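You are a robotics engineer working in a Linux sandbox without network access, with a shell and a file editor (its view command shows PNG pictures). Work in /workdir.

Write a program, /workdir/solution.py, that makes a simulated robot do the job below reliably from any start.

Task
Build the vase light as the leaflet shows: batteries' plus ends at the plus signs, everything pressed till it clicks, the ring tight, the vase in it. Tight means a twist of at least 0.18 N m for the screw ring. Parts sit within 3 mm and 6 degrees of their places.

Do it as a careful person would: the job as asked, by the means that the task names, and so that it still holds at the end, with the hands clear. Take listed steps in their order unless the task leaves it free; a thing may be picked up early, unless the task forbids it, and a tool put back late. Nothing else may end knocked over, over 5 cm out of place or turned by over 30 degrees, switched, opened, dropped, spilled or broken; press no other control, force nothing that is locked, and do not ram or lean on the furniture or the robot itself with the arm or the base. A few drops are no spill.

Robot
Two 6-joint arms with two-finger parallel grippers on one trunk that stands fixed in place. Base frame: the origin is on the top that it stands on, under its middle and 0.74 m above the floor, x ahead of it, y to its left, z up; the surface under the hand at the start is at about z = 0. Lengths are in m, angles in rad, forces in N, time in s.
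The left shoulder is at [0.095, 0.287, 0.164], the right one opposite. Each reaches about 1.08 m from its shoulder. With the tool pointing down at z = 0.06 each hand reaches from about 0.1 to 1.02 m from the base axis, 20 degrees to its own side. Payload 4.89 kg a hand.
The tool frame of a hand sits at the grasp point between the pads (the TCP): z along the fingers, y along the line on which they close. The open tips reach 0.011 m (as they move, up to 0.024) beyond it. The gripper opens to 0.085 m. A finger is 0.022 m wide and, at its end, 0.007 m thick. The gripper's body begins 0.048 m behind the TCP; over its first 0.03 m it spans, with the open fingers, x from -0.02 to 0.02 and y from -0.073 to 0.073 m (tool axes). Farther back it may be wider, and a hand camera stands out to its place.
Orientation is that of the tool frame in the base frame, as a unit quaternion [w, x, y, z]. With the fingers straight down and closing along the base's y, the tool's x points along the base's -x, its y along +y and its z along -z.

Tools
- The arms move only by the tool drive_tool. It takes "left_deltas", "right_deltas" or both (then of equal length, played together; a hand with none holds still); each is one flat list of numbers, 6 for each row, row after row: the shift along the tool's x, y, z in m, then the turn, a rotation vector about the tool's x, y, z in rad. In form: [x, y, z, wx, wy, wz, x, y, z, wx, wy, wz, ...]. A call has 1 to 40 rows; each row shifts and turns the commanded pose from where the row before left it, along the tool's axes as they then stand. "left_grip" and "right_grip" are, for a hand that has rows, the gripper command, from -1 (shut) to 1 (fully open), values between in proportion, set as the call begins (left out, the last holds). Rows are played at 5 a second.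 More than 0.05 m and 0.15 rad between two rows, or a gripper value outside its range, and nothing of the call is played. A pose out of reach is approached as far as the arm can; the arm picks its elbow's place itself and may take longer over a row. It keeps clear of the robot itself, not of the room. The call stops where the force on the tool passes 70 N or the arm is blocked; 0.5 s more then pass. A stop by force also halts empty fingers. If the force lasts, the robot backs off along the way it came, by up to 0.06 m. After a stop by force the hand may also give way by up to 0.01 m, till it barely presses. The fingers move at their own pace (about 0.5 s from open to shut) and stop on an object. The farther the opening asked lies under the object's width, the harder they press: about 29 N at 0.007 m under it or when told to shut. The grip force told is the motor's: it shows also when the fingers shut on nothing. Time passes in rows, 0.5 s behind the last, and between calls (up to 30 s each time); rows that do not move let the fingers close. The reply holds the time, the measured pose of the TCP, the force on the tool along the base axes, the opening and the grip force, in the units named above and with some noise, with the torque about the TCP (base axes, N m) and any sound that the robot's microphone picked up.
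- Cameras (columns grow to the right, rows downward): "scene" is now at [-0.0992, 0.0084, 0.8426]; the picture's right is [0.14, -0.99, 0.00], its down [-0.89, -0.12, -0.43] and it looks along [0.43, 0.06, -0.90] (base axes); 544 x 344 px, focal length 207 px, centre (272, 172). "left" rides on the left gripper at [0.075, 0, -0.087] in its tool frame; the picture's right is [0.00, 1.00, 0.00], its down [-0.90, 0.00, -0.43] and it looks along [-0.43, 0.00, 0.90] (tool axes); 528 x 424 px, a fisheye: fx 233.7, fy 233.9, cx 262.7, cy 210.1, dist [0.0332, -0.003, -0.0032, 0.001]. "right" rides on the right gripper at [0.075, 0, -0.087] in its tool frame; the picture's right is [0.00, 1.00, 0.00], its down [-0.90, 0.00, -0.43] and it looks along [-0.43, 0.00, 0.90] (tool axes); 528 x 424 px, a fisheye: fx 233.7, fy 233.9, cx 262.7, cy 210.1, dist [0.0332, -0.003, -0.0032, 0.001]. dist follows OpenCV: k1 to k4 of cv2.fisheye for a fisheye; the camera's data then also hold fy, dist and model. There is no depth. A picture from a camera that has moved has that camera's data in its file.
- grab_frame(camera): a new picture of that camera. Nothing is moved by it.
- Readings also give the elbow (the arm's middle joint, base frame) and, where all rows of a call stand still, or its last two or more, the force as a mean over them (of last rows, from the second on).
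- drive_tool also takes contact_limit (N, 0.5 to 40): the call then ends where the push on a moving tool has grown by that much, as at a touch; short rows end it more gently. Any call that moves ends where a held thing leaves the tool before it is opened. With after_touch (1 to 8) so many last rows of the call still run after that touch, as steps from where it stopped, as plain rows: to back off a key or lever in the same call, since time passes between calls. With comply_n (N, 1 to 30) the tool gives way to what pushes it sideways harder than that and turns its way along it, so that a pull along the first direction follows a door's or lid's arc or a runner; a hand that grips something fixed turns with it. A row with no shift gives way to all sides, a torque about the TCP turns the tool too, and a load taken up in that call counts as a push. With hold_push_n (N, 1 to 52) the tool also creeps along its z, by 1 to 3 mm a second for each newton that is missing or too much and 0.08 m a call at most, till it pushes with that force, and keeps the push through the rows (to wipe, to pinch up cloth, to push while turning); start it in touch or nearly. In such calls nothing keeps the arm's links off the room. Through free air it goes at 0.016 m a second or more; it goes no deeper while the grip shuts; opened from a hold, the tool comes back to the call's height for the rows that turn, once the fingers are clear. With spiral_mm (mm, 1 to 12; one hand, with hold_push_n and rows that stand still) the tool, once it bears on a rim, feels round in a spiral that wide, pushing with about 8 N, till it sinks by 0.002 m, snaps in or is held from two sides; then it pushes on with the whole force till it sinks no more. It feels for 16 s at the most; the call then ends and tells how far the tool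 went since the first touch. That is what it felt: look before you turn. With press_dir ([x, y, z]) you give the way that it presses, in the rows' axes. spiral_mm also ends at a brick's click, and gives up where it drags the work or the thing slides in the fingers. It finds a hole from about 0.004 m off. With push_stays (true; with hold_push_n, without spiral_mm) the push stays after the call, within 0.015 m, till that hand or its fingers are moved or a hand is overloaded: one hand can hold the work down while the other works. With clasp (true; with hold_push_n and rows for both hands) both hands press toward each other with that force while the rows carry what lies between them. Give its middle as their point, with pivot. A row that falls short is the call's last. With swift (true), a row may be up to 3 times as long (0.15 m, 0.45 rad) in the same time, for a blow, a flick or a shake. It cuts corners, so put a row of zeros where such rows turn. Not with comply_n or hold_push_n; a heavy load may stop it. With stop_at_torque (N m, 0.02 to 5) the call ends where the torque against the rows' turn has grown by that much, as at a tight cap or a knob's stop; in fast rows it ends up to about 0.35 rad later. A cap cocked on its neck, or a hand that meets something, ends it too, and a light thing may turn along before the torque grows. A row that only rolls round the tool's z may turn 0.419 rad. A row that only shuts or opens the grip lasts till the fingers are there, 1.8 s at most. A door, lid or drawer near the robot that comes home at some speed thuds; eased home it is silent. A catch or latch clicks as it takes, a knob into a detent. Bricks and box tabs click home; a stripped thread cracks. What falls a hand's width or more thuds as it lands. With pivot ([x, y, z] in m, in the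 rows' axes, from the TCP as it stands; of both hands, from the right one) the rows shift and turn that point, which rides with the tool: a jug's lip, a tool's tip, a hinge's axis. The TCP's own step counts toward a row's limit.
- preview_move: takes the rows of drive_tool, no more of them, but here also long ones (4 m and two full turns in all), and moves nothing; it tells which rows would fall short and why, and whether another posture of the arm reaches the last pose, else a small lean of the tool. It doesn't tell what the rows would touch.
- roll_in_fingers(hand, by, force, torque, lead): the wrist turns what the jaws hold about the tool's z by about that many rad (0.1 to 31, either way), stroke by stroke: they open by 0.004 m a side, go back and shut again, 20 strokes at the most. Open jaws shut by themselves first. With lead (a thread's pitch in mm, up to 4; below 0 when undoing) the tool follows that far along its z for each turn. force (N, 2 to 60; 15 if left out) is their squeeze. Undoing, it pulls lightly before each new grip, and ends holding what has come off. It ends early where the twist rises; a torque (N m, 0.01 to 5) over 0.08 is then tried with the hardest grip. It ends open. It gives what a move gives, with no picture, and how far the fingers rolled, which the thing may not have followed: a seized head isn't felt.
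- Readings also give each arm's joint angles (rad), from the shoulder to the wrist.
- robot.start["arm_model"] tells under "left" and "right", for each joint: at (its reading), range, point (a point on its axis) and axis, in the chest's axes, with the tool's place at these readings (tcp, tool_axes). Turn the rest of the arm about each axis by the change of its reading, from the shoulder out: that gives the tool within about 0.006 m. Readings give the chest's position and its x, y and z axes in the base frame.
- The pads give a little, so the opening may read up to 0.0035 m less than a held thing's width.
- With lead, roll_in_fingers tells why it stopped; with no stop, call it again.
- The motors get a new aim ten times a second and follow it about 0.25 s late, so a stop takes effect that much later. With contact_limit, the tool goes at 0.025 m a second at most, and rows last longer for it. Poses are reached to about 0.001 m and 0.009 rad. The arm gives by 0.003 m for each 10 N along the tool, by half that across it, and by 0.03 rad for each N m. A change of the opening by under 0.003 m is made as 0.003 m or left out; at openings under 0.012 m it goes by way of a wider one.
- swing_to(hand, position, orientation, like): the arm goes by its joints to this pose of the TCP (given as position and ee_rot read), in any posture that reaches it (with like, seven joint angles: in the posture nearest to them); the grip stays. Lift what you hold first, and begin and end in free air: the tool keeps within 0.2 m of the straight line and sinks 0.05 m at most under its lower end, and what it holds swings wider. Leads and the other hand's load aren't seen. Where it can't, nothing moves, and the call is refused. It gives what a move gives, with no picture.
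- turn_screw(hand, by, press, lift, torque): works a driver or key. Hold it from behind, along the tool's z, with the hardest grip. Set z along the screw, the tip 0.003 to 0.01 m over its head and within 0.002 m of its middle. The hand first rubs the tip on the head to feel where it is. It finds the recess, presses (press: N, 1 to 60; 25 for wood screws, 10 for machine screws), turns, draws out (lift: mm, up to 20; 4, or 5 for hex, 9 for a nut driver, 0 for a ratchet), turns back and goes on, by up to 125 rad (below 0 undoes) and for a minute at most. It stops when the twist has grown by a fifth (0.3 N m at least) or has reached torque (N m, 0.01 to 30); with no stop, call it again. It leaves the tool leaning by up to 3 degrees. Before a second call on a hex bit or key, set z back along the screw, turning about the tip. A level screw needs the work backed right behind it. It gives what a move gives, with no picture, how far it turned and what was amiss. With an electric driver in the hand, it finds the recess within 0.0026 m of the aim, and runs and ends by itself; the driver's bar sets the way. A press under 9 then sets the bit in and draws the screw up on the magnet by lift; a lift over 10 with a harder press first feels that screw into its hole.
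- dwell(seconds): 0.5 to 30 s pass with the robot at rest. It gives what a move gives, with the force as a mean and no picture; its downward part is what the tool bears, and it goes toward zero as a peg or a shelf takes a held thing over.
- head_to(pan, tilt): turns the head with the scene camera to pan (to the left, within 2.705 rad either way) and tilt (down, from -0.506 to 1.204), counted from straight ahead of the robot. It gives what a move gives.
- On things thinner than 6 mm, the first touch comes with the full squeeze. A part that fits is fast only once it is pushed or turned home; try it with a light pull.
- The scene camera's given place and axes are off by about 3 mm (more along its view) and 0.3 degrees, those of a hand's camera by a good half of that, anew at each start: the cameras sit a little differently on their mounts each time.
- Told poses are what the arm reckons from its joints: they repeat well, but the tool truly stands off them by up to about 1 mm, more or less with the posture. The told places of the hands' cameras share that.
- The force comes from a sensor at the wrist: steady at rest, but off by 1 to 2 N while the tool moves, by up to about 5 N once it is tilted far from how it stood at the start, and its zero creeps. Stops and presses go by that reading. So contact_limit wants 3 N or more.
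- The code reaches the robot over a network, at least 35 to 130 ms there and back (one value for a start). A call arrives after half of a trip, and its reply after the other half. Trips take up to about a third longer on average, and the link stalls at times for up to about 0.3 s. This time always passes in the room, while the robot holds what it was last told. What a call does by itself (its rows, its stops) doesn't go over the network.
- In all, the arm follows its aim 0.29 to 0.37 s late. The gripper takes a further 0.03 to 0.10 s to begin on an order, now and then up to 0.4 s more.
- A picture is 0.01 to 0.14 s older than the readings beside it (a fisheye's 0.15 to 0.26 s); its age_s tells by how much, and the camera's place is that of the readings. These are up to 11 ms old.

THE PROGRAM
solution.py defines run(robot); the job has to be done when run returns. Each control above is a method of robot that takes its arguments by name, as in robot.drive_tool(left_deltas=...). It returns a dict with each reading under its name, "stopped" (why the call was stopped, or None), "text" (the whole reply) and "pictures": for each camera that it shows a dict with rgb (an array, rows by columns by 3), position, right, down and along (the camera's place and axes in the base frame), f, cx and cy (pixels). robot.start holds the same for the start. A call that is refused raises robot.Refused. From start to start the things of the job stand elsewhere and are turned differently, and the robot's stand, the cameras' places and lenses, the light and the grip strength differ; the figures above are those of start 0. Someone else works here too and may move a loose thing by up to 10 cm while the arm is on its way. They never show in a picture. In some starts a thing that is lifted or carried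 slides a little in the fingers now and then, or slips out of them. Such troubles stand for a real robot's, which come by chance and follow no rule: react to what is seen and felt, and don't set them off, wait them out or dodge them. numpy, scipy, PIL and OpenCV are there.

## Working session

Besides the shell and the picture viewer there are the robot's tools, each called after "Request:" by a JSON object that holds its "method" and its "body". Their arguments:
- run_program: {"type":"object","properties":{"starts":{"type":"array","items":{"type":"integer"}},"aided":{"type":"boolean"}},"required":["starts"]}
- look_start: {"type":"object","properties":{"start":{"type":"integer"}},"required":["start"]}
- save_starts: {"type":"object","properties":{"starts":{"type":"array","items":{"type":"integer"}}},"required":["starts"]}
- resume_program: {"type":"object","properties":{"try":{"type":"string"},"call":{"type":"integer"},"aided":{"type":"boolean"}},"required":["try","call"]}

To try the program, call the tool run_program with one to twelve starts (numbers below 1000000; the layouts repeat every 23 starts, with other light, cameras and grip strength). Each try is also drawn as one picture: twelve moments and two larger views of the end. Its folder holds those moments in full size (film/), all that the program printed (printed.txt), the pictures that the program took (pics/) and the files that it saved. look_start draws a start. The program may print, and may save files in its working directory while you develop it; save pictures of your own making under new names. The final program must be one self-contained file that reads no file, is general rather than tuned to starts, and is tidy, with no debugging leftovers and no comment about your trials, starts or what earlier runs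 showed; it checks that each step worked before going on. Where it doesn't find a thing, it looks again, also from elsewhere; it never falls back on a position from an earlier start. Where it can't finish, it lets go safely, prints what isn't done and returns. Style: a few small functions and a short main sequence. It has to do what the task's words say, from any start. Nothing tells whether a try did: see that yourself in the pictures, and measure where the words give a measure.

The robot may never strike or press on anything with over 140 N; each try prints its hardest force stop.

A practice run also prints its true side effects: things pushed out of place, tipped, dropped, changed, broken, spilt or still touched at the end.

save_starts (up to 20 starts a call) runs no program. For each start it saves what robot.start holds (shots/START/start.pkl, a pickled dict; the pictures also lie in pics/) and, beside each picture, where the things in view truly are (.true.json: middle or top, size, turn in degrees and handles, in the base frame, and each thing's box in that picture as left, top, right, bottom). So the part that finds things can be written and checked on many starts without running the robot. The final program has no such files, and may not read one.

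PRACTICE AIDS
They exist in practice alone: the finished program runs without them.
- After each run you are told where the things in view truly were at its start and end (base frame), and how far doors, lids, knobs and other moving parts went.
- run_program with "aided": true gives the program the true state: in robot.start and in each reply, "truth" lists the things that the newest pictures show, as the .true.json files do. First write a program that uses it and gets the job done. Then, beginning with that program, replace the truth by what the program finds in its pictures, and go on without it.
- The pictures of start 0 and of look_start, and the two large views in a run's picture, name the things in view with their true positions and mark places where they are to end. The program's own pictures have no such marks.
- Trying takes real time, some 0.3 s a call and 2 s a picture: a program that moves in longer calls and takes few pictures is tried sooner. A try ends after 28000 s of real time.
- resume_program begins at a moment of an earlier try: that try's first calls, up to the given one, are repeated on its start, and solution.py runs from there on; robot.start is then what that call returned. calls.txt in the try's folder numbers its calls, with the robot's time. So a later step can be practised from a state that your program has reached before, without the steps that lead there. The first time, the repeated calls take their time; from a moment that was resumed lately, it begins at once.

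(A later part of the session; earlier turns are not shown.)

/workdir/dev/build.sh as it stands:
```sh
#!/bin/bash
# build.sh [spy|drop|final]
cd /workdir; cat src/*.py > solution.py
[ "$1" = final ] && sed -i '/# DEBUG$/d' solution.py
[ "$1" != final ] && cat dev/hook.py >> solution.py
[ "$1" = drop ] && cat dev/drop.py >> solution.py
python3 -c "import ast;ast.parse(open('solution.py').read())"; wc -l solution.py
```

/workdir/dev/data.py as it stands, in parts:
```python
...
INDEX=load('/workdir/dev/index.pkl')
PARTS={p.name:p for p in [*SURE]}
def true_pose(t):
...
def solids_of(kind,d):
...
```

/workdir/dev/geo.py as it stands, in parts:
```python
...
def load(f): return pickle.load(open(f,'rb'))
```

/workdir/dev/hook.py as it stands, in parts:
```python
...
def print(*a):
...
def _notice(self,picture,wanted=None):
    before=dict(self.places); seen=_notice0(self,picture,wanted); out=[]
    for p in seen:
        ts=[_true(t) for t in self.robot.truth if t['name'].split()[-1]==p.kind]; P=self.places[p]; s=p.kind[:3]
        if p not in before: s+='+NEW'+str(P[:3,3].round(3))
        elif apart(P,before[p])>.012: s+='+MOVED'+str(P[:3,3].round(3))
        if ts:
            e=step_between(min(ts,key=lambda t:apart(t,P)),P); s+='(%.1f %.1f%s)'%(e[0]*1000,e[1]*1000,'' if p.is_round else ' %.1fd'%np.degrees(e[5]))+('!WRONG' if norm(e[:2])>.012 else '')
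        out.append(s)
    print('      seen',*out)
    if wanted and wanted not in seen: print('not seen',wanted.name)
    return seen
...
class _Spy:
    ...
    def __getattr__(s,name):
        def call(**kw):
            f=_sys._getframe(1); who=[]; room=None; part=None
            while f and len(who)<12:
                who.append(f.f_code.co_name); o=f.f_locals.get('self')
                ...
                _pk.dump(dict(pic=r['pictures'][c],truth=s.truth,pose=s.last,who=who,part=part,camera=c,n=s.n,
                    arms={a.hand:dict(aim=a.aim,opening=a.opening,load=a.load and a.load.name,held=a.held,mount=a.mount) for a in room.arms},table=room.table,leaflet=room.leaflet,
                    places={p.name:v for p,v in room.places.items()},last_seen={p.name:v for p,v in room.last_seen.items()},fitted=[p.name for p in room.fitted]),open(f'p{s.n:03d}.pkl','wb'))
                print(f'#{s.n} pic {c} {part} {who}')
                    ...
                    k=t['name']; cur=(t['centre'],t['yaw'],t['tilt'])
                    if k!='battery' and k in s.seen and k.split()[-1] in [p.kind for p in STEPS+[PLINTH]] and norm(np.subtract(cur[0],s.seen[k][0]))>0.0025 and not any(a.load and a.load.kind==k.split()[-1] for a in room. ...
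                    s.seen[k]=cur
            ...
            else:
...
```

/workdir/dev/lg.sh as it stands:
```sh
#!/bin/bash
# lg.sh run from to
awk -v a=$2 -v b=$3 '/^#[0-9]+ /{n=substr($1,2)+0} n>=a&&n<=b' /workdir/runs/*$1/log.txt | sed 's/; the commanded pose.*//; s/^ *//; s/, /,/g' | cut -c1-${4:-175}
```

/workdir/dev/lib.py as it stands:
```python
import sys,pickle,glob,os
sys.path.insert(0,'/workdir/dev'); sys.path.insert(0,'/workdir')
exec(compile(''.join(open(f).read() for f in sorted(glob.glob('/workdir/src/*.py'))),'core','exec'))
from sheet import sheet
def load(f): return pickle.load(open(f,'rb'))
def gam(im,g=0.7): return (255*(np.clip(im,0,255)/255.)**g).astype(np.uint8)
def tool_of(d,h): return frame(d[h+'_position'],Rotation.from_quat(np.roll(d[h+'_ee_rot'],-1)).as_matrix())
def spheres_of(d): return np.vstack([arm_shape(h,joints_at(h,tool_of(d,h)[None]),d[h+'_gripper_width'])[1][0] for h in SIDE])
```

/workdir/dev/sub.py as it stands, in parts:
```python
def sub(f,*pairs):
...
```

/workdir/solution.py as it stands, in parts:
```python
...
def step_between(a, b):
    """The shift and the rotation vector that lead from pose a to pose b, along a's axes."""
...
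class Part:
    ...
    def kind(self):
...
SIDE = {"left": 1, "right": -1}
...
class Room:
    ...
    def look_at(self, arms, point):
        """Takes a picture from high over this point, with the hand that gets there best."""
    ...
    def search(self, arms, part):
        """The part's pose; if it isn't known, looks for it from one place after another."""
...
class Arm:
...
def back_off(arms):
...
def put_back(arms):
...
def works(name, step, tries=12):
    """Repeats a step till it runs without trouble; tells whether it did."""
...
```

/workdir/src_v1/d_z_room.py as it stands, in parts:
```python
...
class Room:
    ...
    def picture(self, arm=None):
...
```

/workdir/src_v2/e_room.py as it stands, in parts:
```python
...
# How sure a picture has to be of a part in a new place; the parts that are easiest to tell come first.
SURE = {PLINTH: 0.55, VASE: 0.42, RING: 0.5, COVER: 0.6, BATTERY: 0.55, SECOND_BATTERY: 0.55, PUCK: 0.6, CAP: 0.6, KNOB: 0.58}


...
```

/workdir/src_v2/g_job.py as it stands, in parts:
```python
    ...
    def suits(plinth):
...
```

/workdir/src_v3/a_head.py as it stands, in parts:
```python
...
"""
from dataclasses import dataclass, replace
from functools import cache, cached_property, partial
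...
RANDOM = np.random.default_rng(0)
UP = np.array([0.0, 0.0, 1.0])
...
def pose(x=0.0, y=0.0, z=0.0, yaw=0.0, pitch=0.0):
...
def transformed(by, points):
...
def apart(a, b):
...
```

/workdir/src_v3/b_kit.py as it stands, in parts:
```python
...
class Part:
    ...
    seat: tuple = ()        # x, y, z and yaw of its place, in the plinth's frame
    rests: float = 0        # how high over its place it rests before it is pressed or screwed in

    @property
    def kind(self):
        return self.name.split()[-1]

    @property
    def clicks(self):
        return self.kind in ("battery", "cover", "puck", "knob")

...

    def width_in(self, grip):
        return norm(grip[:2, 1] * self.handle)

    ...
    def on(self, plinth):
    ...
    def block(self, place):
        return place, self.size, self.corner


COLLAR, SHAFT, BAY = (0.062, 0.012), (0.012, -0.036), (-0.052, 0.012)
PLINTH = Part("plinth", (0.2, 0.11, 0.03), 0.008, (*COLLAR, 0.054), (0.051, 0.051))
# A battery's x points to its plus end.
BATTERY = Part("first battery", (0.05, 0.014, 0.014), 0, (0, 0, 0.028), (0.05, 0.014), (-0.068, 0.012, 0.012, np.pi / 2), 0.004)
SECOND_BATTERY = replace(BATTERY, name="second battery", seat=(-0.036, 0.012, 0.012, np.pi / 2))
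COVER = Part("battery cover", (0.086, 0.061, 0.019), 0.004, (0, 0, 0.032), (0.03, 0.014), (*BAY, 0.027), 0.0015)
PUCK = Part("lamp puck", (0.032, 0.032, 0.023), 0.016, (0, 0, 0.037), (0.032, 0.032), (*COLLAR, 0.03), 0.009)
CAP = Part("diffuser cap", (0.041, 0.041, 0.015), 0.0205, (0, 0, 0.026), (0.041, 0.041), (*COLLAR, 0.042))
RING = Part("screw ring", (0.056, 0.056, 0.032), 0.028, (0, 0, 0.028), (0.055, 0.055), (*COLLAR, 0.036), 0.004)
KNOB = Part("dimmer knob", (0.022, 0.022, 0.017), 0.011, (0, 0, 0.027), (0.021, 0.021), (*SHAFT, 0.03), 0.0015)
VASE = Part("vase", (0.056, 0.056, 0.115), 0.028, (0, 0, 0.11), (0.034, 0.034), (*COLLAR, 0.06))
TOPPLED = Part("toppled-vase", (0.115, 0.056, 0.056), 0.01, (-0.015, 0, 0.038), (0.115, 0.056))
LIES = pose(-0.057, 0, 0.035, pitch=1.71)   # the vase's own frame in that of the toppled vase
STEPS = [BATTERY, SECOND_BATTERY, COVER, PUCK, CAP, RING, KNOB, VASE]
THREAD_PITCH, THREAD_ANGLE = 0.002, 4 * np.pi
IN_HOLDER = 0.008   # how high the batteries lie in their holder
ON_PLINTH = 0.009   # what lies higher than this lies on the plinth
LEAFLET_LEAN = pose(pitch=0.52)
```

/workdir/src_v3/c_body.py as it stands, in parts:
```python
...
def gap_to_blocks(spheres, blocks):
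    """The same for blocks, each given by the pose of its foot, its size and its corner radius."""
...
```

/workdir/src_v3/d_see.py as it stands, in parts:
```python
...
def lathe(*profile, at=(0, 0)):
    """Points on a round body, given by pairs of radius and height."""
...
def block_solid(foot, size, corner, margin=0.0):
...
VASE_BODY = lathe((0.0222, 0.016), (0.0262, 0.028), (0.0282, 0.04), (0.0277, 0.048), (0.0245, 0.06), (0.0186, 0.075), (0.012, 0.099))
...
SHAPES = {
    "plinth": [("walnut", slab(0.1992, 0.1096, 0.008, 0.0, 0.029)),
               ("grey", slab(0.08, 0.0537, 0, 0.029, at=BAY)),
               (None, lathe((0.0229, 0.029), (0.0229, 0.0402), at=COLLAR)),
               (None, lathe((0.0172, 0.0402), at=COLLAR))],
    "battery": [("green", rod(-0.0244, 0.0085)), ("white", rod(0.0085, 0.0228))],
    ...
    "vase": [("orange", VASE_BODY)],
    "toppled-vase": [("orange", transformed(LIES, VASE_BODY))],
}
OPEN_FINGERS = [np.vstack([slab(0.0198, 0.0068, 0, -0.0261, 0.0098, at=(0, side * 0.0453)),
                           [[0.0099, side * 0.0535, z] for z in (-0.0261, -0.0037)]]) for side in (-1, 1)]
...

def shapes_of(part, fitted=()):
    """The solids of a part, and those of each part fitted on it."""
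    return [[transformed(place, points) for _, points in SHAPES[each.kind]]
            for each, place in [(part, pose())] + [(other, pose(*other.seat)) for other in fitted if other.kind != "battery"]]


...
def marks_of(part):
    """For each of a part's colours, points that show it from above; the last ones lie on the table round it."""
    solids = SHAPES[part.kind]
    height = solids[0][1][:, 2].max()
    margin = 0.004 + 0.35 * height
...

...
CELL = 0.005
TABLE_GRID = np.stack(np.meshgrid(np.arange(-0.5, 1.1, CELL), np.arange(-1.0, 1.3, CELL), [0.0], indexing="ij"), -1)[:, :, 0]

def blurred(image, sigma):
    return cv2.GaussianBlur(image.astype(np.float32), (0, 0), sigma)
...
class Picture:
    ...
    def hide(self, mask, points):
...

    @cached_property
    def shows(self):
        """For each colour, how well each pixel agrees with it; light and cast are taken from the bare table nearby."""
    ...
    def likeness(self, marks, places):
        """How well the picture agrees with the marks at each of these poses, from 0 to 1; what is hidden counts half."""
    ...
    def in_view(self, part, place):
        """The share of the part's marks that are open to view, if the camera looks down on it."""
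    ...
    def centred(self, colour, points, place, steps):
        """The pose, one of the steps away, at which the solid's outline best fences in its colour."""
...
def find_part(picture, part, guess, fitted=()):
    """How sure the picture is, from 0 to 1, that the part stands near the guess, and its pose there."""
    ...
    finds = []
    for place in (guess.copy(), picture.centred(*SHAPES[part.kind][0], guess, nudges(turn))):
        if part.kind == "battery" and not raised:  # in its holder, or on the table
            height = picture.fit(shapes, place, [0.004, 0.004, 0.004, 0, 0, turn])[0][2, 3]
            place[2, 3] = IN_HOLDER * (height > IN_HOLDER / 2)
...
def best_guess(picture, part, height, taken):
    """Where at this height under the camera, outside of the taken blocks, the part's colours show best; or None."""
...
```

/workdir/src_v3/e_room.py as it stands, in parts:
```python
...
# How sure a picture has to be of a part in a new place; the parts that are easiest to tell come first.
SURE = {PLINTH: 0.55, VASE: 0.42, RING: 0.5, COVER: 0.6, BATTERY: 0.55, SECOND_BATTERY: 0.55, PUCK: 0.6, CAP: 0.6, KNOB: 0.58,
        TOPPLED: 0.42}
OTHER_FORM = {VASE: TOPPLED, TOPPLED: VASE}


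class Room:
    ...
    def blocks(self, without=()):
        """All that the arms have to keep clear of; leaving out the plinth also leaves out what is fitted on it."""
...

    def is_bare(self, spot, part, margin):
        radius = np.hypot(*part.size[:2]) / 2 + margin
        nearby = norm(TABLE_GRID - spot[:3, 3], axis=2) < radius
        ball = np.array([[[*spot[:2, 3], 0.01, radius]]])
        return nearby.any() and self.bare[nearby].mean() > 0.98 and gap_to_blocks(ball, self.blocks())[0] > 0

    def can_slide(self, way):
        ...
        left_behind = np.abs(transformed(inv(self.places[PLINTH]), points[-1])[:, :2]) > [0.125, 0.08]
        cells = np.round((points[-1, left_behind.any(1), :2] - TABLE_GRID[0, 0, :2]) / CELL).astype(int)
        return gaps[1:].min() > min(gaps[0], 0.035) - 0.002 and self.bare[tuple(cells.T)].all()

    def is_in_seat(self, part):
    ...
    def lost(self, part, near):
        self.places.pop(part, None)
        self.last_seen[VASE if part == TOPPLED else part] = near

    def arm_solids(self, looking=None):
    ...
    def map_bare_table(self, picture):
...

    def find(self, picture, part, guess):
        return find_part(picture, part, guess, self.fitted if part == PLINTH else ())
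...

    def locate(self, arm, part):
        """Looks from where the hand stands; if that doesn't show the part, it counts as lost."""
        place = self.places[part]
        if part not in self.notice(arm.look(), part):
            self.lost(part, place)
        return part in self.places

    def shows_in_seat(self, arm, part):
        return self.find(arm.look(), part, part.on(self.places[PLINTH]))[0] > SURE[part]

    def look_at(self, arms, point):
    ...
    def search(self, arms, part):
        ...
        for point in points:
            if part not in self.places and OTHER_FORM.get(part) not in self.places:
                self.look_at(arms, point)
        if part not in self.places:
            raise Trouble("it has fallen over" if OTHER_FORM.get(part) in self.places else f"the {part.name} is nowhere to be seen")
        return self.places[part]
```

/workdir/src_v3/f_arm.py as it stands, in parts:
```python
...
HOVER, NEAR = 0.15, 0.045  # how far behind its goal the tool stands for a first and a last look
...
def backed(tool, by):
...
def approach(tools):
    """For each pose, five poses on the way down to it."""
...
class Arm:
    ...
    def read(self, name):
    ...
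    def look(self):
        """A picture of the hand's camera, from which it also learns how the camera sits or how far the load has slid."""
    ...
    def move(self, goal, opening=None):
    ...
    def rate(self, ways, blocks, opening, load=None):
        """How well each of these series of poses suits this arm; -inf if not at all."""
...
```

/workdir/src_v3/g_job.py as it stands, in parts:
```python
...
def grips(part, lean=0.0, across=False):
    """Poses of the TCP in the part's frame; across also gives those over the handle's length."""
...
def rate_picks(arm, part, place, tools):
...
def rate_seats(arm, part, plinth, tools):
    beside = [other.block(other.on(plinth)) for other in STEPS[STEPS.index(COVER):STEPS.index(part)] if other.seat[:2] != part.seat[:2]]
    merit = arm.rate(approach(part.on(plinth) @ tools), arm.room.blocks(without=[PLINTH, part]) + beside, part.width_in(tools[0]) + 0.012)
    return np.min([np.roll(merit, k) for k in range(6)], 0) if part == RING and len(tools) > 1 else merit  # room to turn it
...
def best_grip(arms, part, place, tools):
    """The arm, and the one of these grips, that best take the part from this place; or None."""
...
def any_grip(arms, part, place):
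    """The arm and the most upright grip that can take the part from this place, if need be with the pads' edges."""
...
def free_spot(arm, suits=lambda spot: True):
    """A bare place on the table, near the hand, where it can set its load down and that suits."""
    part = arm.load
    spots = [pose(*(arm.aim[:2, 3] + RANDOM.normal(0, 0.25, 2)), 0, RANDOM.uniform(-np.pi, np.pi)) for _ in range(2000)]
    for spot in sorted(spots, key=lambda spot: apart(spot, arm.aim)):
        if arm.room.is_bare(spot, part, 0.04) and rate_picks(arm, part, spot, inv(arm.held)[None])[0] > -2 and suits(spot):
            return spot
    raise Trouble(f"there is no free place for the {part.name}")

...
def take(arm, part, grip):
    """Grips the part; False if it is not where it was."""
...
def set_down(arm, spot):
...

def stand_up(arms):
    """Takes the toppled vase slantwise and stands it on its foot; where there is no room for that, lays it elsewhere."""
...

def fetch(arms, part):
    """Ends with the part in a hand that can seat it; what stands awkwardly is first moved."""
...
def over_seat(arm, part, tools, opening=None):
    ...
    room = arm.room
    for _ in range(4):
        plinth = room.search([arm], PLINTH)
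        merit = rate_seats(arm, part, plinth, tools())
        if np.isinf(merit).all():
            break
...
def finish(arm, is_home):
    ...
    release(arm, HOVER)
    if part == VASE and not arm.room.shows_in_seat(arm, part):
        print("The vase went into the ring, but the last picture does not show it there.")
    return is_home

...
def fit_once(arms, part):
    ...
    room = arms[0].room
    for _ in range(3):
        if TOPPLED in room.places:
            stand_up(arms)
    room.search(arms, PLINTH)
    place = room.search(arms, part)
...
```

```bash
cd /workdir/dev; cat sub.py; python3 - <<'E'
from sub import sub
sub('b_kit.py',
('''    rests: float = 0        # how high over its place it rests before it is pressed or screwed in
''','''    rests: float = 0        # how high over its place it rests before it is pressed or screwed in
    tipped: int = 0         # 1 if it lies on its side, with x pointing to its top; 2 if it stands on its head
'''),
('''    def width_in(self, grip):''','''    @property
    def forms(self):
        """The part upright, and in each of the ways that it can lie after a fall."""
        return FORMS[self.name]

    def width_in(self, grip):'''),
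('''        return place, self.size, self.corner

''','''        return place, self.size, self.corner


def tipped(part, quarters):
    """A round part after a fall by so many quarter turns."""
    width, _, height = part.size
    if quarters == 1:
        part = replace(part, size=(height, width, width), corner=0.003, handle=(height, width))
    return replace(part, grip_at=(0, 0, max(part.size[2], 0.031) / 2 + 0.016), tipped=quarters)


def turned_up(part, form):
    """The frame of a less tipped form in that of a fallen part."""
    return pose(z=part.size[2] / 2, pitch=(part.tipped - form.tipped) * np.pi / 2) @ pose(z=-form.size[2] / 2)

'''),
('''TOPPLED = Part("toppled-vase", (0.115, 0.056, 0.056), 0.01, (-0.015, 0, 0.038), (0.115, 0.056))
LIES = pose(-0.057, 0, 0.035, pitch=1.71)   # the vase's own frame in that of the toppled vase
STEPS = [BATTERY, SECOND_BATTERY, COVER, PUCK, CAP, RING, KNOB, VASE]
''','''STEPS = [BATTERY, SECOND_BATTERY, COVER, PUCK, CAP, RING, KNOB, VASE]
FORMS = {part.name: [part] for part in (PLINTH, BATTERY, SECOND_BATTERY, COVER)}
FORMS |= {part.name: [part, tipped(part, 1), tipped(part, 2)] for part in (PUCK, CAP, RING, KNOB)}
FORMS[VASE.name] = [VASE, replace(tipped(VASE, 1), grip_at=(-0.015, 0, 0.038))]
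'''))
sub('d_see.py',
('''    "toppled-vase": [("orange", transformed(LIES, VASE_BODY))],
}
''','''}
FALLEN_SHAPES = {"puck": [("white", lathe((0.0158, 0.0), (0.0158, 0.021)))]}
'''),
('''def shapes_of(part, fitted=()):
    """The solids of a part, and those of each part fitted on it."""
    return [[transformed(place, points) for _, points in SHAPES[each.kind]]
''','''def solids_of(part):
    solids = FALLEN_SHAPES.get(part.kind, SHAPES[part.kind][:1]) if part.tipped else SHAPES[part.kind]
    return [(colour, transformed(turned_up(part, part.forms[0]), points)) for colour, points in solids]


def shapes_of(part, fitted=()):
    """The solids of a part, and those of each part fitted on it."""
    return [[transformed(place, points) for _, points in solids_of(each)]
'''),
('''    solids = SHAPES[part.kind]
    height''','''    solids = solids_of(part)
    height'''),
('picture.centred(*SHAPES[part.kind][0], guess','picture.centred(*solids_of(part)[0], guess'),
('''        if part.kind == "battery" and not raised:  # in its holder, or on the table
''','''        if part.kind == "battery" and not raised and picture.camera[2, 3] < 0.2:  # in its holder, or on the table
'''),
('''    @cached_property
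    def shows(self):''','''    def without(self, solids):
        """The same picture with these solids screening it, too."""
        other = copy(self)
        other.open = self.open.copy()
        for points in solids:
            self.hide(other.open, points)
        return other

    @cached_property
    def shows(self):'''))
sub('a_head.py',('from dataclasses','from copy import copy\nfrom dataclasses'))
sub('e_room.py',
('''SURE = {PLINTH: 0.55, VASE: 0.42, RING: 0.5, COVER: 0.6, BATTERY: 0.55, SECOND_BATTERY: 0.55, PUCK: 0.6, CAP: 0.6, KNOB: 0.58,
        TOPPLED: 0.42}
OTHER_FORM = {VASE: TOPPLED, TOPPLED: VASE}
''','''SURE = {PLINTH: 0.55, VASE: 0.42, RING: 0.5, COVER: 0.6, BATTERY: 0.55, SECOND_BATTERY: 0.55, PUCK: 0.6, CAP: 0.6, KNOB: 0.58}
'''),
('''    def is_bare(self, spot, part, margin):
        radius = np.hypot(*part.size[:2]) / 2 + margin
        nearby = norm(TABLE_GRID - spot[:3, 3], axis=2) < radius
        ball = np.array([[[*spot[:2, 3], 0.01, radius]]])
        return nearby.any() and self.bare[nearby].mean() > 0.98 and gap_to_blocks(ball, self.blocks())[0] > 0
''','''    def bare_spots(self, radius):
        """The points of the table that have nothing within this radius."""
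        disc = cv2.getStructuringElement(cv2.MORPH_ELLIPSE, (2 * round(radius / CELL) + 1,) * 2)
        spots = TABLE_GRID[cv2.filter2D(np.float32(self.bare), -1, disc / disc.sum()) > 0.98]
        return spots[gap_to_blocks(np.insert(spots + 0.01 * UP, 3, radius, axis=1)[:, None], self.blocks()) > 0]
'''),
('''        cells = np.round((points[-1, left_behind.any(1), :2] - TABLE_GRID[0, 0, :2]) / CELL).astype(int)
        return gaps[1:].min() > min(gaps[0], 0.035) - 0.002 and self.bare[tuple(cells.T)].all()
''','''        return gaps[1:].min() > min(gaps[0], 0.035) - 0.002 and self.bare[cells_of(points[-1, left_behind.any(1)])].all()
'''),
('''        self.last_seen[VASE if part == TOPPLED else part] = near
''','''        self.last_seen[part.forms[0]] = near

    def form_of(self, part):
        """The part as it was last seen to stand or lie."""
        return next((form for form in part.forms if form in self.places), part)
'''))
s=open('../src/e_room.py').read()
a=s.index('    def find(self, picture'); b=s.index('    def locate(')
s=s[:a]+'''    def view_of(self, picture, part):
        """The picture, but if it is for the plinth, without what lies loose on it."""
        on_it = [block_solid(*other.block(place), margin=0.004) for other, place in self.places.items() if place[2, 3] > ON_PLINTH]
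        return picture.without(on_it) if part == PLINTH and on_it else picture

    def find(self, picture, part, guess):
        return find_part(self.view_of(picture, part), part, guess, self.fitted if part == PLINTH else ())

    def guesses(self, picture, part):
        """Where the picture may show the part: anywhere on the table, and if it was lost, also on the plinth."""
        was_lost = part.forms[0] in self.last_seen
        height = IN_HOLDER if part.kind == "battery" and not was_lost else 0.0
        guess = best_guess(self.view_of(picture, part), part, height, self.blocks(without=part.forms))
        if guess is not None:
            yield pose(z=IN_HOLDER / 2 * (part.kind == "battery" and was_lost and self.holder[cells_of(guess[:3, 3])])) @ guess
        if part != PLINTH and was_lost and PLINTH in self.places:
            plinth = self.places[PLINTH]
            taken = [other.block(other.on(plinth)) for other in self.fitted if other != COVER]
            guess = best_guess(picture, part, 0.022 if part.kind == "battery" else 0.03, taken)
            yield from [part.on(plinth) @ pose(z=part.rests)] * (not part.tipped) + [guess] * (guess is not None)

    def find_anew(self, picture, part):
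        """Like find, but wherever the part may be."""
        others = [place for other, place in self.places.items() if other not in part.forms and PLINTH not in (part, other)]
        finds = [self.find(picture, part, guess) for guess in self.guesses(picture, part)]
        finds = [(sure, place) for sure, place in finds
                 if picture.in_view(part, place) > 0.6 and all(apart(place, other) > 0.008 for other in others)]
        return max(finds, key=lambda find: find[0], default=(0, None))

    def notice(self, picture, wanted=None):
        """Takes the places of the loose parts from a picture; gives those that it shows, with how sure it is."""
        away = self.fitted + [arm.load.forms[0] for arm in self.arms if arm.load]
        loose = [self.form_of(part) for part in SURE if part not in away]
        finds = {part: self.find(picture, part, self.places[part]) for part in loose
                 if part == wanted or part in self.places and picture.in_view(part, self.places[part]) > 0.5}
        seen = {part: sure for part, (sure, _) in finds.items() if sure > SURE[part.forms[0]]}
        self.places.update({part: finds[part][1] for part in seen})
        for part in [part for part in loose if part in finds or part not in self.places]:
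            if part not in seen:
                sure, place = self.find_anew(picture, part)
                if part in finds and sure <= finds[part][0]:
                    sure, place = finds[part]
                if sure > SURE[part.forms[0]] * (0.6 if part in finds and apart(place, self.places[part]) < 0.12 else 1):
                    self.places[part], seen[part] = place, sure
            for form in part.forms if part.forms[0] in self.last_seen else ():    # it may have fallen any way up
                sure, place = self.find_anew(picture, form) if form != part else (0, None)
                if sure > max(SURE[part.forms[0]], seen.get(part, 0) + 0.05):
                    self.places.pop(part, None)
                    seen.pop(part, None)
                    part, self.places[form], seen[form] = form, place, sure
        self.map_bare_table(picture)
        return seen

'''+s[b:]
open('../src/e_room.py','w').write(s)
sub('e_room.py',
('''        if part not in self.notice(arm.look(), part):
            self.lost(part, place)
''','''        if part not in self.notice(arm.look(), part) and self.form_of(part) == part:
            self.lost(part, place)
'''),
('''    def shows_in_seat(self, arm, part):
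        return self.find(arm.look(), part, part.on(self.places[PLINTH]))[0] > SURE[part]
''','''    def shows_vase(self, arm):
        """Whether the vase's colour shows over the ring, if faintly, as the ring shines through it."""
        return arm.look().likeness(marks_of(VASE)[:1], VASE.on(self.places[PLINTH])[None])[0] > 0.19
'''),
('''            if part not in self.places and OTHER_FORM.get(part) not in self.places:
''','''            if self.form_of(part) not in self.places:
'''),
('''"it has fallen over" if OTHER_FORM.get(part) in self.places else''','''"it has fallen over" if self.form_of(part).tipped else'''))
sub('d_see.py',('''def blurred(''','''def cells_of(points):
    return tuple(np.round((points[..., :2] - TABLE_GRID[0, 0, :2]) / CELL).astype(int).T)


def blurred('''))
sub('g_job.py',
('''    merit = arm.rate(approach(part.on(plinth) @ tools), arm.room.blocks(without=[PLINTH, part]) + beside,''',
 '''    gone = [PLINTH] + [form for other in STEPS[:STEPS.index(part) + 1] for form in other.forms]
    merit = arm.rate(approach(part.on(plinth) @ tools), arm.room.blocks(without=gone) + beside,'''),
('''    spots = [pose(*(arm.aim[:2, 3] + RANDOM.normal(0, 0.25, 2)), 0, RANDOM.uniform(-np.pi, np.pi)) for _ in range(2000)]
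    for spot in sorted(spots, key=lambda spot: apart(spot, arm.aim)):
        if arm.room.is_bare(spot, part, 0.04) and rate_picks(arm, part, spot, inv(arm.held)[None])[0] > -2 and suits(spot):
            return spot
''','''    for margin in (0.04, 0.015):
        points = RANDOM.permutation(arm.room.bare_spots(np.hypot(*part.size[:2]) / 2 + margin))[:1500]
        spots = [pose(*point, RANDOM.uniform(-np.pi, np.pi)) for point in points]
        for spot in sorted(spots, key=lambda spot: apart(spot, arm.aim)):
            if rate_picks(arm, part, spot, inv(arm.held)[None])[0] > -2 and suits(spot):
                return spot
'''),
('''    if part == VASE and not arm.room.shows_in_seat(arm, part):
        print("The vase went into the ring, but the last picture does not show it there.")
''','''    if part == VASE and not arm.room.shows_vase(arm):
        arm.room.lost(VASE, arm.room.places[VASE])
        return False
'''),
('''    for _ in range(3):
        if TOPPLED in room.places:
            stand_up(arms)
''','''    for _ in range(4):
        if room.form_of(part).tipped:
            turn_up(arms, room.form_of(part))
'''))
s=open('../src/g_job.py').read()
a=s.index('def stand_up('); b=s.index('def fetch(')
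s=s[:a]+'''def slanted_grip(arms, part, place):
    """The arm and the grip that can take a fallen part so as to put it down a quarter turn farther up; or None."""
    tools = [grips(part, lean)[:None if part.is_round else 1] for lean in (0.75, 0.85, 0.95)]
    return best_grip(arms, part, place, np.concatenate(tools))


def turn_up(arms, part):
    """Turns a fallen part up by a quarter turn; where there is no room for that, lays it elsewhere."""
    place = arms[0].room.places[part]
    plan = slanted_grip(arms, part, place)
    arm, grip = plan or any_grip(arms, part, place)
    if take(arm, part, grip):
        arm.move(backed(arm.aim, HOVER))
        if plan:
            arm.load = part.forms[part.tipped - 1]
            arm.held = arm.held @ pose(yaw=np.arctan2(-grip[0, 1], grip[1, 1])) @ turned_up(part, arm.load)
        set_down(arm, free_spot(arm, lambda spot: not arm.load.tipped or slanted_grip(arms, arm.load, spot)))


'''+s[b:]
open('../src/g_job.py','w').write(s)
E
grep -n "TOPPLED\|OTHER_FORM\|LIES" ../src/*.py *.py | head
```

```text
def sub(f,*pairs):
    s=open('/workdir/src/'+f).read()
    for a,b in pairs:
        assert s.count(a)==1,(f,a,s.count(a)); s=s.replace(a,b)
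    open('/workdir/src/'+f,'w').write(s)
```

```bash
cd /workdir/dev; cat > turn.py <<'E'

# ---- practice only: turns the round parts over and back
def _core_run(robot):
    room = Room(robot)
    room.arms = arms = [Arm(robot, hand, room) for hand in SIDE]
    arms[0].other, arms[1].other = arms[1], arms[0]
    works("survey", room.survey)
    for part in (KNOB, PUCK, CAP, RING):
        for _ in range(2):
            def step(tried):
                back_off(arms); put_back(arms)
                if tried == 0:
                    room.search(arms, part); room.places[part.forms[2]] = room.places.pop(part)
                for _ in range(4):
                    form = room.form_of(part)
                    if form not in room.places: room.search(arms, part)
                    elif form.tipped:
                        room.look_at(arms, room.places[form])
                        if form in room.places: turn_up(arms, form)
                        print('turned: ', part.name, form.tipped, '->', room.form_of(part).tipped)
            works(part.name, step, 3)
        if part in room.places: room.look_at(arms, room.places[part])
E
python3 - <<'E'
s=open('hook.py').read()
s=s.replace("s=p.kind[:3]","s=p.kind[:3]+['','~','^'][p.tipped]")
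s=s.replace("places={p.name:v for p,v in room.places.items()}","places={p.name+'~'*p.tipped:v for p,v in room.places.items()}").replace("load=a.load and a.load.name,","load=a.load and a.load.name+'~'*a.load.tipped,")
s=s.replace("""            e=step_between(min(ts,key=lambda t:apart(t,P)),P); s+=""","""            e=step_between(min(ts,key=lambda t:apart(t,P)),P); s+='[%.2f]'%seen[p]*(p.forms[0] in self.last_seen or p.tipped>0); s+=""")
s=s.replace("if k!='battery' and k in s.seen and k.split()[-1] in [p.kind for p in STEPS+[PLINTH]] and norm(np.subtract(cur[0],s.seen[k][0]))>0.0025","if k!='battery' and k in s.seen and k.split()[-1] in [p.kind for p in STEPS+[PLINTH]] and (norm(np.subtract(cur[0],s.seen[k][0]))>0.0025 or abs(cur[2]-s.seen[k][2])>20)")
open('hook.py','w').write(s)
s=open('data.py').read()
s=s.replace("PARTS={p.name:p for p in [*SURE]}","PARTS={f.name+'~'*f.tipped:f for p in SURE for f in p.forms}; PARTS['toppled-vase']=VASE.forms[1]")
open('data.py','w').write(s)
E
cat >> build.sh <<'E'
[ -f dev/$1.py ] && [ "$1" != drop ] && cat dev/$1.py >> solution.py
true
E
cd ..; bash dev/build.sh turn; tail -3 solution.py
```

```text
1473 solution.py
                        print('turned: ', part.name, form.tipped, '->', room.form_of(part).tipped)
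            works(part.name, step, 3)
        if part in room.places: room.look_at(arms, room.places[part])
```

Request:
{"method": "run_program", "body": {"starts": [303], "aided": true}}

```text
start 303: the program ran to its end; ended at 625 s after 331 calls; force stops 1, the hardest at 70 N; side effects: none; picture: runs/029_start303/film.png
truly, at the start (base frame, m): walnut plinth middle [0.248, -0.095, 0.021], turned -21.0 degrees; diffuser cap middle [0.414, -0.172, 0.008], turned 26.0 degrees; orange bud vase middle [0.393, -0.352, 0.058], turned 9.0 degrees; battery middle [0.217, 0.249, 0.015], turned -97.0 degrees; battery middle [0.212, 0.205, 0.015], turned -97.0 degrees; battery cover middle [0.2, 0.428, 0.01], turned -87.0 degrees; lamp puck middle [0.211, 0.053, 0.012], turned -147.0 degrees; screw ring middle [0.05, -0.129, 0.016], turned -169.0 degrees; dimmer knob middle [0.325, 0.402, 0.009], turned -62.0 degrees; leaflet middle [0.634, -0.122, 0.133], turned -99.0 degrees; cell holder middle [0.215, 0.228, 0.006], turned -97.0 degrees
truly, at the end (base frame, m): walnut plinth middle [0.241, -0.186, 0.021], turned -22.0 degrees; diffuser cap middle [0.485, -0.061, 0.008], turned -18.0 degrees; orange bud vase middle [0.393, -0.352, 0.058], turned 9.0 degrees; battery middle [0.217, 0.249, 0.015], turned -97.0 degrees; battery middle [0.212, 0.205, 0.015], turned -97.0 degrees; battery cover middle [0.2, 0.428, 0.01], turned -87.0 degrees; lamp puck middle [0.4, 0.256, 0.012], turned -88.0 degrees; screw ring middle [0.318, -0.066, 0.016], turned 126.0 degrees; leaflet middle [0.639, -0.124, 0.133], turned -99.0 degrees
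turned:  dimmer knob 2 -> 1
dimmer knob: the left hand did not arrive
turned:  dimmer knob 1 -> 0
turned:  dimmer knob 2 -> 1
turned:  dimmer knob 1 -> 0
turned:  lamp puck 2 -> 1
turned:  lamp puck 1 -> 0
turned:  lamp puck 2 -> 1
turned:  lamp puck 1 -> 1
turned:  lamp puck 1 -> 1
turned:  lamp puck 1 -> 0
turned:  diffuser cap 2 -> 1
turned:  diffuser cap 1 -> 0
turned:  diffuser cap 2 -> 1
turned:  diffuser cap 1 -> 0
turned:  screw ring 2 -> 1
not seen screw ring
turned:  screw ring 1 -> 0
turned:  screw ring 2 -> 1
turned:  screw ring 1 -> 0
cpu 30.3
```

```bash
cd /workdir; grep -E "moved|turned:|did not|not seen|WRONG" runs/029_start303/log.txt | sed 's/^ *//; s/, /,/g' | cut -c1-150; grep -n -B8 "did not arrive" runs/029_start303/log.txt | cut -c1-260
```

```text
turned:  dimmer knob 2 -> 1
moved dimmer knob ([0.325,0.402,0.009],-62.0,0) -> ([0.42,0.474,0.011],-162.0,90)
dimmer knob: the left hand did not arrive
turned:  dimmer knob 1 -> 0
moved dimmer knob ([0.42,0.474,0.011],-162.0,90) -> ([0.47,0.334,0.009],-9.0,180)
turned:  dimmer knob 2 -> 1
moved dimmer knob ([0.47,0.334,0.009],-9.0,180) -> ([0.523,0.443,0.011],158.0,90)
turned:  dimmer knob 1 -> 0
moved dimmer knob ([0.523,0.443,0.011],158.0,90) -> ([0.481,0.348,0.009],-162.0,0)
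turned:  lamp puck 2 -> 1
moved lamp puck ([0.211,0.053,0.012],-147.0,0) -> ([0.329,0.071,0.016],99.0,90)
turned:  lamp puck 1 -> 0
moved lamp puck ([0.329,0.071,0.016],99.0,90) -> ([0.215,0.085,0.012],-149.0,180)
turned:  lamp puck 2 -> 1
moved lamp puck ([0.215,0.085,0.012],-149.0,180) -> ([0.346,0.129,0.016],-24.0,90)
turned:  lamp puck 1 -> 1
turned:  lamp puck 1 -> 1
turned:  lamp puck 1 -> 0
moved lamp puck ([0.346,0.129,0.016],-24.0,90) -> ([0.4,0.256,0.012],-88.0,0)
turned:  diffuser cap 2 -> 1
moved diffuser cap ([0.414,-0.172,0.008],26.0,0) -> ([0.485,-0.066,0.02],-23.0,90)
turned:  diffuser cap 1 -> 0
moved diffuser cap ([0.485,-0.066,0.02],-23.0,90) -> ([0.493,0.056,0.008],-17.0,180)
turned:  diffuser cap 2 -> 1
moved diffuser cap ([0.493,0.056,0.008],-17.0,180) -> ([0.382,0.016,0.021],60.0,90)
turned:  diffuser cap 1 -> 0
moved diffuser cap ([0.382,0.016,0.021],60.0,90) -> ([0.485,-0.061,0.008],-18.0,0)
moved walnut plinth ([0.248,-0.095,0.021],-21.0,0) -> ([0.244,-0.142,0.021],-21.0,0)
moved walnut plinth ([0.244,-0.142,0.021],-21.0,0) -> ([0.241,-0.186,0.021],-22.0,0)
turned:  screw ring 2 -> 1
moved screw ring ([0.05,-0.129,0.016],-169.0,0) -> ([0.049,-0.156,0.016],-27.0,180)
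not seen screw ring
turned:  screw ring 1 -> 0
turned:  screw ring 2 -> 1
moved screw ring ([0.049,-0.156,0.016],-27.0,180) -> ([0.215,-0.032,0.027],-136.0,90)
turned:  screw ring 1 -> 0
moved screw ring ([0.215,-0.032,0.027],-136.0,90) -> ([0.318,-0.066,0.016],126.0,0)
33-#27 t46 l travel<look_at<step n11 [0.3995, 0.4402, 0.3] F [0.1, 0.6, -0.9] w 0.0848 0.0
34-#28 pic left dimmer knob ['look_at', 'step']
35-      moved dimmer knob ([0.325, 0.402, 0.009], -62.0, 0) -> ([0.42, 0.474, 0.011], -162.0, 90)
36-      seen cov(-0.0 1.8 180.0d) bat(1.5 1.1 0.2d) bat(1.4 1.6 -1.2d) kno~[0.93](0.0 2.0 89.9d)
37-#29 t50 l travel<home_in<take n14 [0.4697, 0.3214, 0.0793] F [-0.5, 1.0, -0.7] w 0.0349 0.0
38-#30 pic left dimmer knob ['home_in', 'take', 'turn_up']
39-      seen kno~[0.82](-0.6 4.4 93.0d)
40-#31 t52 l move<home_in<take n5 [0.4497, 0.3971, 0.0225] F [-0.3, -0.1, -0.6] w 0.0344 0.2 stops so far: 1, the hardest at 70 N stopped in row 5 (left hand): the force on the tool passed its limit at 70 N (the readings are from after the stop); the commanded
41:dimmer knob: the left hand did not arrive
```

```bash
cd /workdir; grep -n -B5 -A3 "moved walnut" runs/029_start303/log.txt | sed 's/; the commanded pose.*//; s/, /,/g'| cut -c1-190; python3 - <<'E'
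import pickle,glob
last=None
for f in sorted(glob.glob('/workdir/runs/029_start303/p[0-9][0-9][0-9].pkl')):
    d=pickle.load(open(f,'rb'))
    for t in d['truth']:
        if t['name']=='leaflet' and t['centre']!=last: print(f[-8:],t['centre'],t['tilt']); last=t['centre']
E
```

```text
340-#265 t508 r travel<look_at<step n12 [0.0888,-0.149,0.3591] F [0.1,0.0,0.1] w 0.0853 0.2 stops so far: 1,the hardest at 70 N
341-#266 pic right screw ring ['look_at','step']
342-      seen pli(-0.1 0.0 -0.2d) vas(0.7 0.4) rin^[0.74](-0.3 0.7) bat(0.5 0.7 1.0d) bat(0.3 1.0 2.4d)
343-#267 t511 r travel<home_in<take n10 [0.1934,-0.1299,0.1096] F [0.4,0.3,0.9] w 0.0685 0.0 stops so far: 1,the hardest at 70 N
344-#268 pic right screw ring ['home_in','take','turn_up']
345:      moved walnut plinth ([0.248,-0.095,0.021],-21.0,0) -> ([0.244,-0.142,0.021],-21.0,0)
346-      seen rin^[0.62](-0.7 0.2)
347-#269 t513 r move<home_in<take n5 [0.1072,-0.1307,0.0463] F [1.1,-0.2,0.6] w 0.0685 0.0 stops so far: 1,the hardest at 70 N
348-#270 pic right screw ring ['home_in','take','turn_up']
349:      moved walnut plinth ([0.244,-0.142,0.021],-21.0,0) -> ([0.241,-0.186,0.021],-22.0,0)
350-      seen rin^[0.81](0.1 -0.0)
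351-#271 t515 r move<home_in<take n3 [0.0917,-0.1299,0.0597] F [1.3,-0.2,0.4] w 0.0685 0.0 stops so far: 1,the hardest at 70 N
352-#272 t516 r move<settle<take n3 [0.0846,-0.1306,0.0521] F [0.9,-0.2,0.4] w 0.0685 0.1 stops so far: 1,the hardest at 70 N
p003.pkl [0.634, -0.122, 0.133] 0
p161.pkl [0.635, -0.122, 0.133] 0
p227.pkl [0.639, -0.124, 0.133] 0
```

```bash
cd /workdir; python3 - <<'E'
import pickle,glob
for f in sorted(glob.glob('/workdir/runs/029_start303/p[0-9][0-9][0-9].pkl')):
    d=pickle.load(open(f,'rb')); n=int(f[-7:-4])
    if 130<n<235: print(n,[t['centre'] for t in d['truth'] if t['name']=='leaflet'],end='; ')
print(d['leaflet'])
E
bash dev/lg.sh 029_start303 186 227 120 | sed 's/stops so.*//' | grep -v "^seen\|^in hand"
```

```text
133 [[0.634, -0.122, 0.133]]; 136 [[0.634, -0.122, 0.133]]; 138 [[0.634, -0.122, 0.133]]; 154 []; 157 [[0.634, -0.122, 0.133]]; 159 [[0.634, -0.122, 0.133]]; 161 [[0.635, -0.122, 0.133]]; 163 [[0.635, -0.122, 0.133]]; 166 [[0.635, -0.122, 0.133]]; 168 [[0.635, -0.122, 0.133]]; 171 [[0.635, -0.122, 0.133]]; 186 []; 189 [[0.635, -0.122, 0.133]]; 191 [[0.635, -0.122, 0.133]]; 193 [[0.635, -0.122, 0.133]]; 207 [[0.635, -0.122, 0.133]]; 209 [[0.635, -0.122, 0.133]]; 211 [[0.635, -0.122, 0.133]]; 227 [[0.639, -0.124, 0.133]]; 229 [[0.639, -0.124, 0.133]]; 231 [[0.639, -0.124, 0.133]]; [[ 0.98006658  0.19866933  0.          0.55      ]
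 [-0.19866933  0.98006658  0.         -0.11      ]
 [ 0.          0.          1.          0.        ]
 [ 0.          0.          0.          1.        ]]
#186 pic right lamp puck ['look_at']
moved lamp puck ([0.346,0.129,0.016],-24.0,90) -> ([0.4,0.256,0.012],-88.0,0)
#187 t351 l rise<back_off<step n4 [0.3871,0.3511,0.1996] F [2.0,-0.5,1.2] w 0.0443 0.1 
#188 t354 r travel<look_at<step n13 [0.3934,-0.2073,0.3005] F [-0.4,0.5,-0.2] w 0.0853 0.0 
#189 pic right diffuser cap ['look_at','step']
#190 t361 r travel<home_in<take n27 [0.4869,-0.0481,0.111] F [1.1,0.7,1.0] w 0.0544 0.0 
#191 pic right diffuser cap ['home_in','take','turn_up']
#192 t363 r move<home_in<take n5 [0.4513,-0.1104,0.0339] F [1.4,1.3,0.4] w 0.0544 0.0 
#193 pic right diffuser cap ['home_in','take','turn_up']
#194 t364 r move<home_in<take n4 [0.4369,-0.1351,0.0608] F [1.3,1.2,0.1] w 0.0544 0.1 
#195 t366 r move<settle<take n3 [0.433,-0.1418,0.0527] F [0.9,1.4,0.6] w 0.0544 0.0 
#196 t367 r move<settle<take n3 [0.4311,-0.1409,0.0526] F [1.1,1.3,0.7] w 0.0544 0.0 
#197 t370 r feel<lower<take n12 [0.4194,-0.161,0.0289] F [1.0,0.9,0.4] w 0.0544 0.0 
#198 t372 r take<turn_up<step n1 [0.4195,-0.1607,0.029] F [1.2,1.2,3.7] w 0.0403 34.5 
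#199 t374 r move<turn_up<step n6 [0.4699,-0.0722,0.1384] F [1.1,0.8,0.2] w 0.0403 34.8 
#200 t380 r travel<set_down<turn_up n25 [0.4293,-0.1846,0.1347] F [-1.8,-2.0,-0.7] w 0.0403 34.8 
#201 t382 r move<set_down<turn_up n6 [0.4699,-0.0835,0.0659] F [-2.0,-2.4,-0.2] w 0.0403 35.4 
#202 t385 r feel<lower<set_down n16 [0.4698,-0.0833,0.0334] F [-1.9,-2.1,0.7] w 0.0403 34.4 
#203 t386 r feel<lower<set_down n5 [0.4698,-0.0834,0.0334] F [-2.0,-2.0,0.6] w 0.0403 35.0 
#204 t387 r release<set_down<turn_up n1 [0.4698,-0.0834,0.0333] F [-2.4,-2.3,-0.5] w 0.0531 0.0 
#205 t389 r move<release<set_down n6 [0.4288,-0.1848,0.1351] F [-1.7,-1.7,-0.6] w 0.0531 0.0 
turned:  diffuser cap 2 -> 1
#206 t393 r travel<look_at<step n15 [0.443,-0.0442,0.2998] F [-0.5,0.0,-0.7] w 0.0853 0.1 
#207 pic right diffuser cap ['look_at','step']
moved diffuser cap ([0.414,-0.172,0.008],26.0,0) -> ([0.485,-0.066,0.02],-23.0,90)
#208 t397 r travel<home_in<take n15 [0.5424,0.0662,0.1147] F [1.2,0.8,0.6] w 0.0544 0.0 
#209 pic right diffuser cap ['home_in','take','turn_up']
#210 t399 r move<home_in<take n5 [0.5143,0.0005,0.0379] F [1.2,1.3,-0.1] w 0.0544 0.1 
#211 pic right diffuser cap ['home_in','take','turn_up']
#212 t401 r move<home_in<take n4 [0.5027,-0.0264,0.0656] F [1.7,1.3,-0.3] w 0.0544 0.1 
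#213 t402 r move<settle<take n3 [0.5001,-0.0336,0.0572] F [1.2,1.2,0.5] w 0.0544 0.1 
#214 t403 r move<settle<take n3 [0.498,-0.0329,0.0574] F [1.1,0.8,0.4] w 0.0544 0.1 
#215 t405 r move<settle<take n3 [0.4988,-0.0333,0.0579] F [1.4,1.1,0.3] w 0.0544 0.1 
#216 t408 r feel<lower<take n12 [0.4892,-0.0547,0.0333] F [1.4,1.0,0.1] w 0.0544 0.0 
#217 t410 r take<turn_up<step n1 [0.4892,-0.0547,0.0332] F [1.2,1.2,0.5] w 0.0403 34.8 
#218 t411 r move<turn_up<step n6 [0.5288,0.0395,0.1429] F [1.2,1.0,-0.3] w 0.0403 34.7 
#219 t417 r travel<set_down<turn_up n22 [0.5361,-0.0573,0.1213] F [-1.3,-1.8,0.2] w 0.0403 34.8 
#220 t419 r move<set_down<turn_up n6 [0.4966,0.0444,0.0523] F [-0.9,-1.7,0.0] w 0.0403 34.7 
#221 t422 r feel<lower<set_down n16 [0.4969,0.0445,0.0244] F [-1.5,-0.9,0.5] w 0.0403 35.1 
#222 t423 r feel<lower<set_down n6 [0.4971,0.0444,0.0238] F [-2.0,-0.8,1.5] w 0.0403 34.7 
#223 t424 r release<set_down<turn_up n1 [0.4963,0.045,0.0243] F [-2.2,-0.9,1.3] w 0.0536 0.0 
#224 t426 r move<release<set_down n6 [0.5365,-0.0576,0.1264] F [-0.9,-1.3,-0.7] w 0.0536 0.0 
turned:  diffuser cap 1 -> 0
#225 t427 r rise<back_off<step n4 [0.5355,-0.057,0.2004] F [-0.6,-1.4,-0.1] w 0.0536 0.0 
#226 t431 r travel<look_at<step n13 [0.4539,0.0565,0.3001] F [0.3,0.0,-0.7] w 0.0853 0.0 
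#227 pic right diffuser cap ['look_at','step']
moved diffuser cap ([0.485,-0.066,0.02],-23.0,90) -> ([0.493,0.056,0.008],-17.0,180)
```

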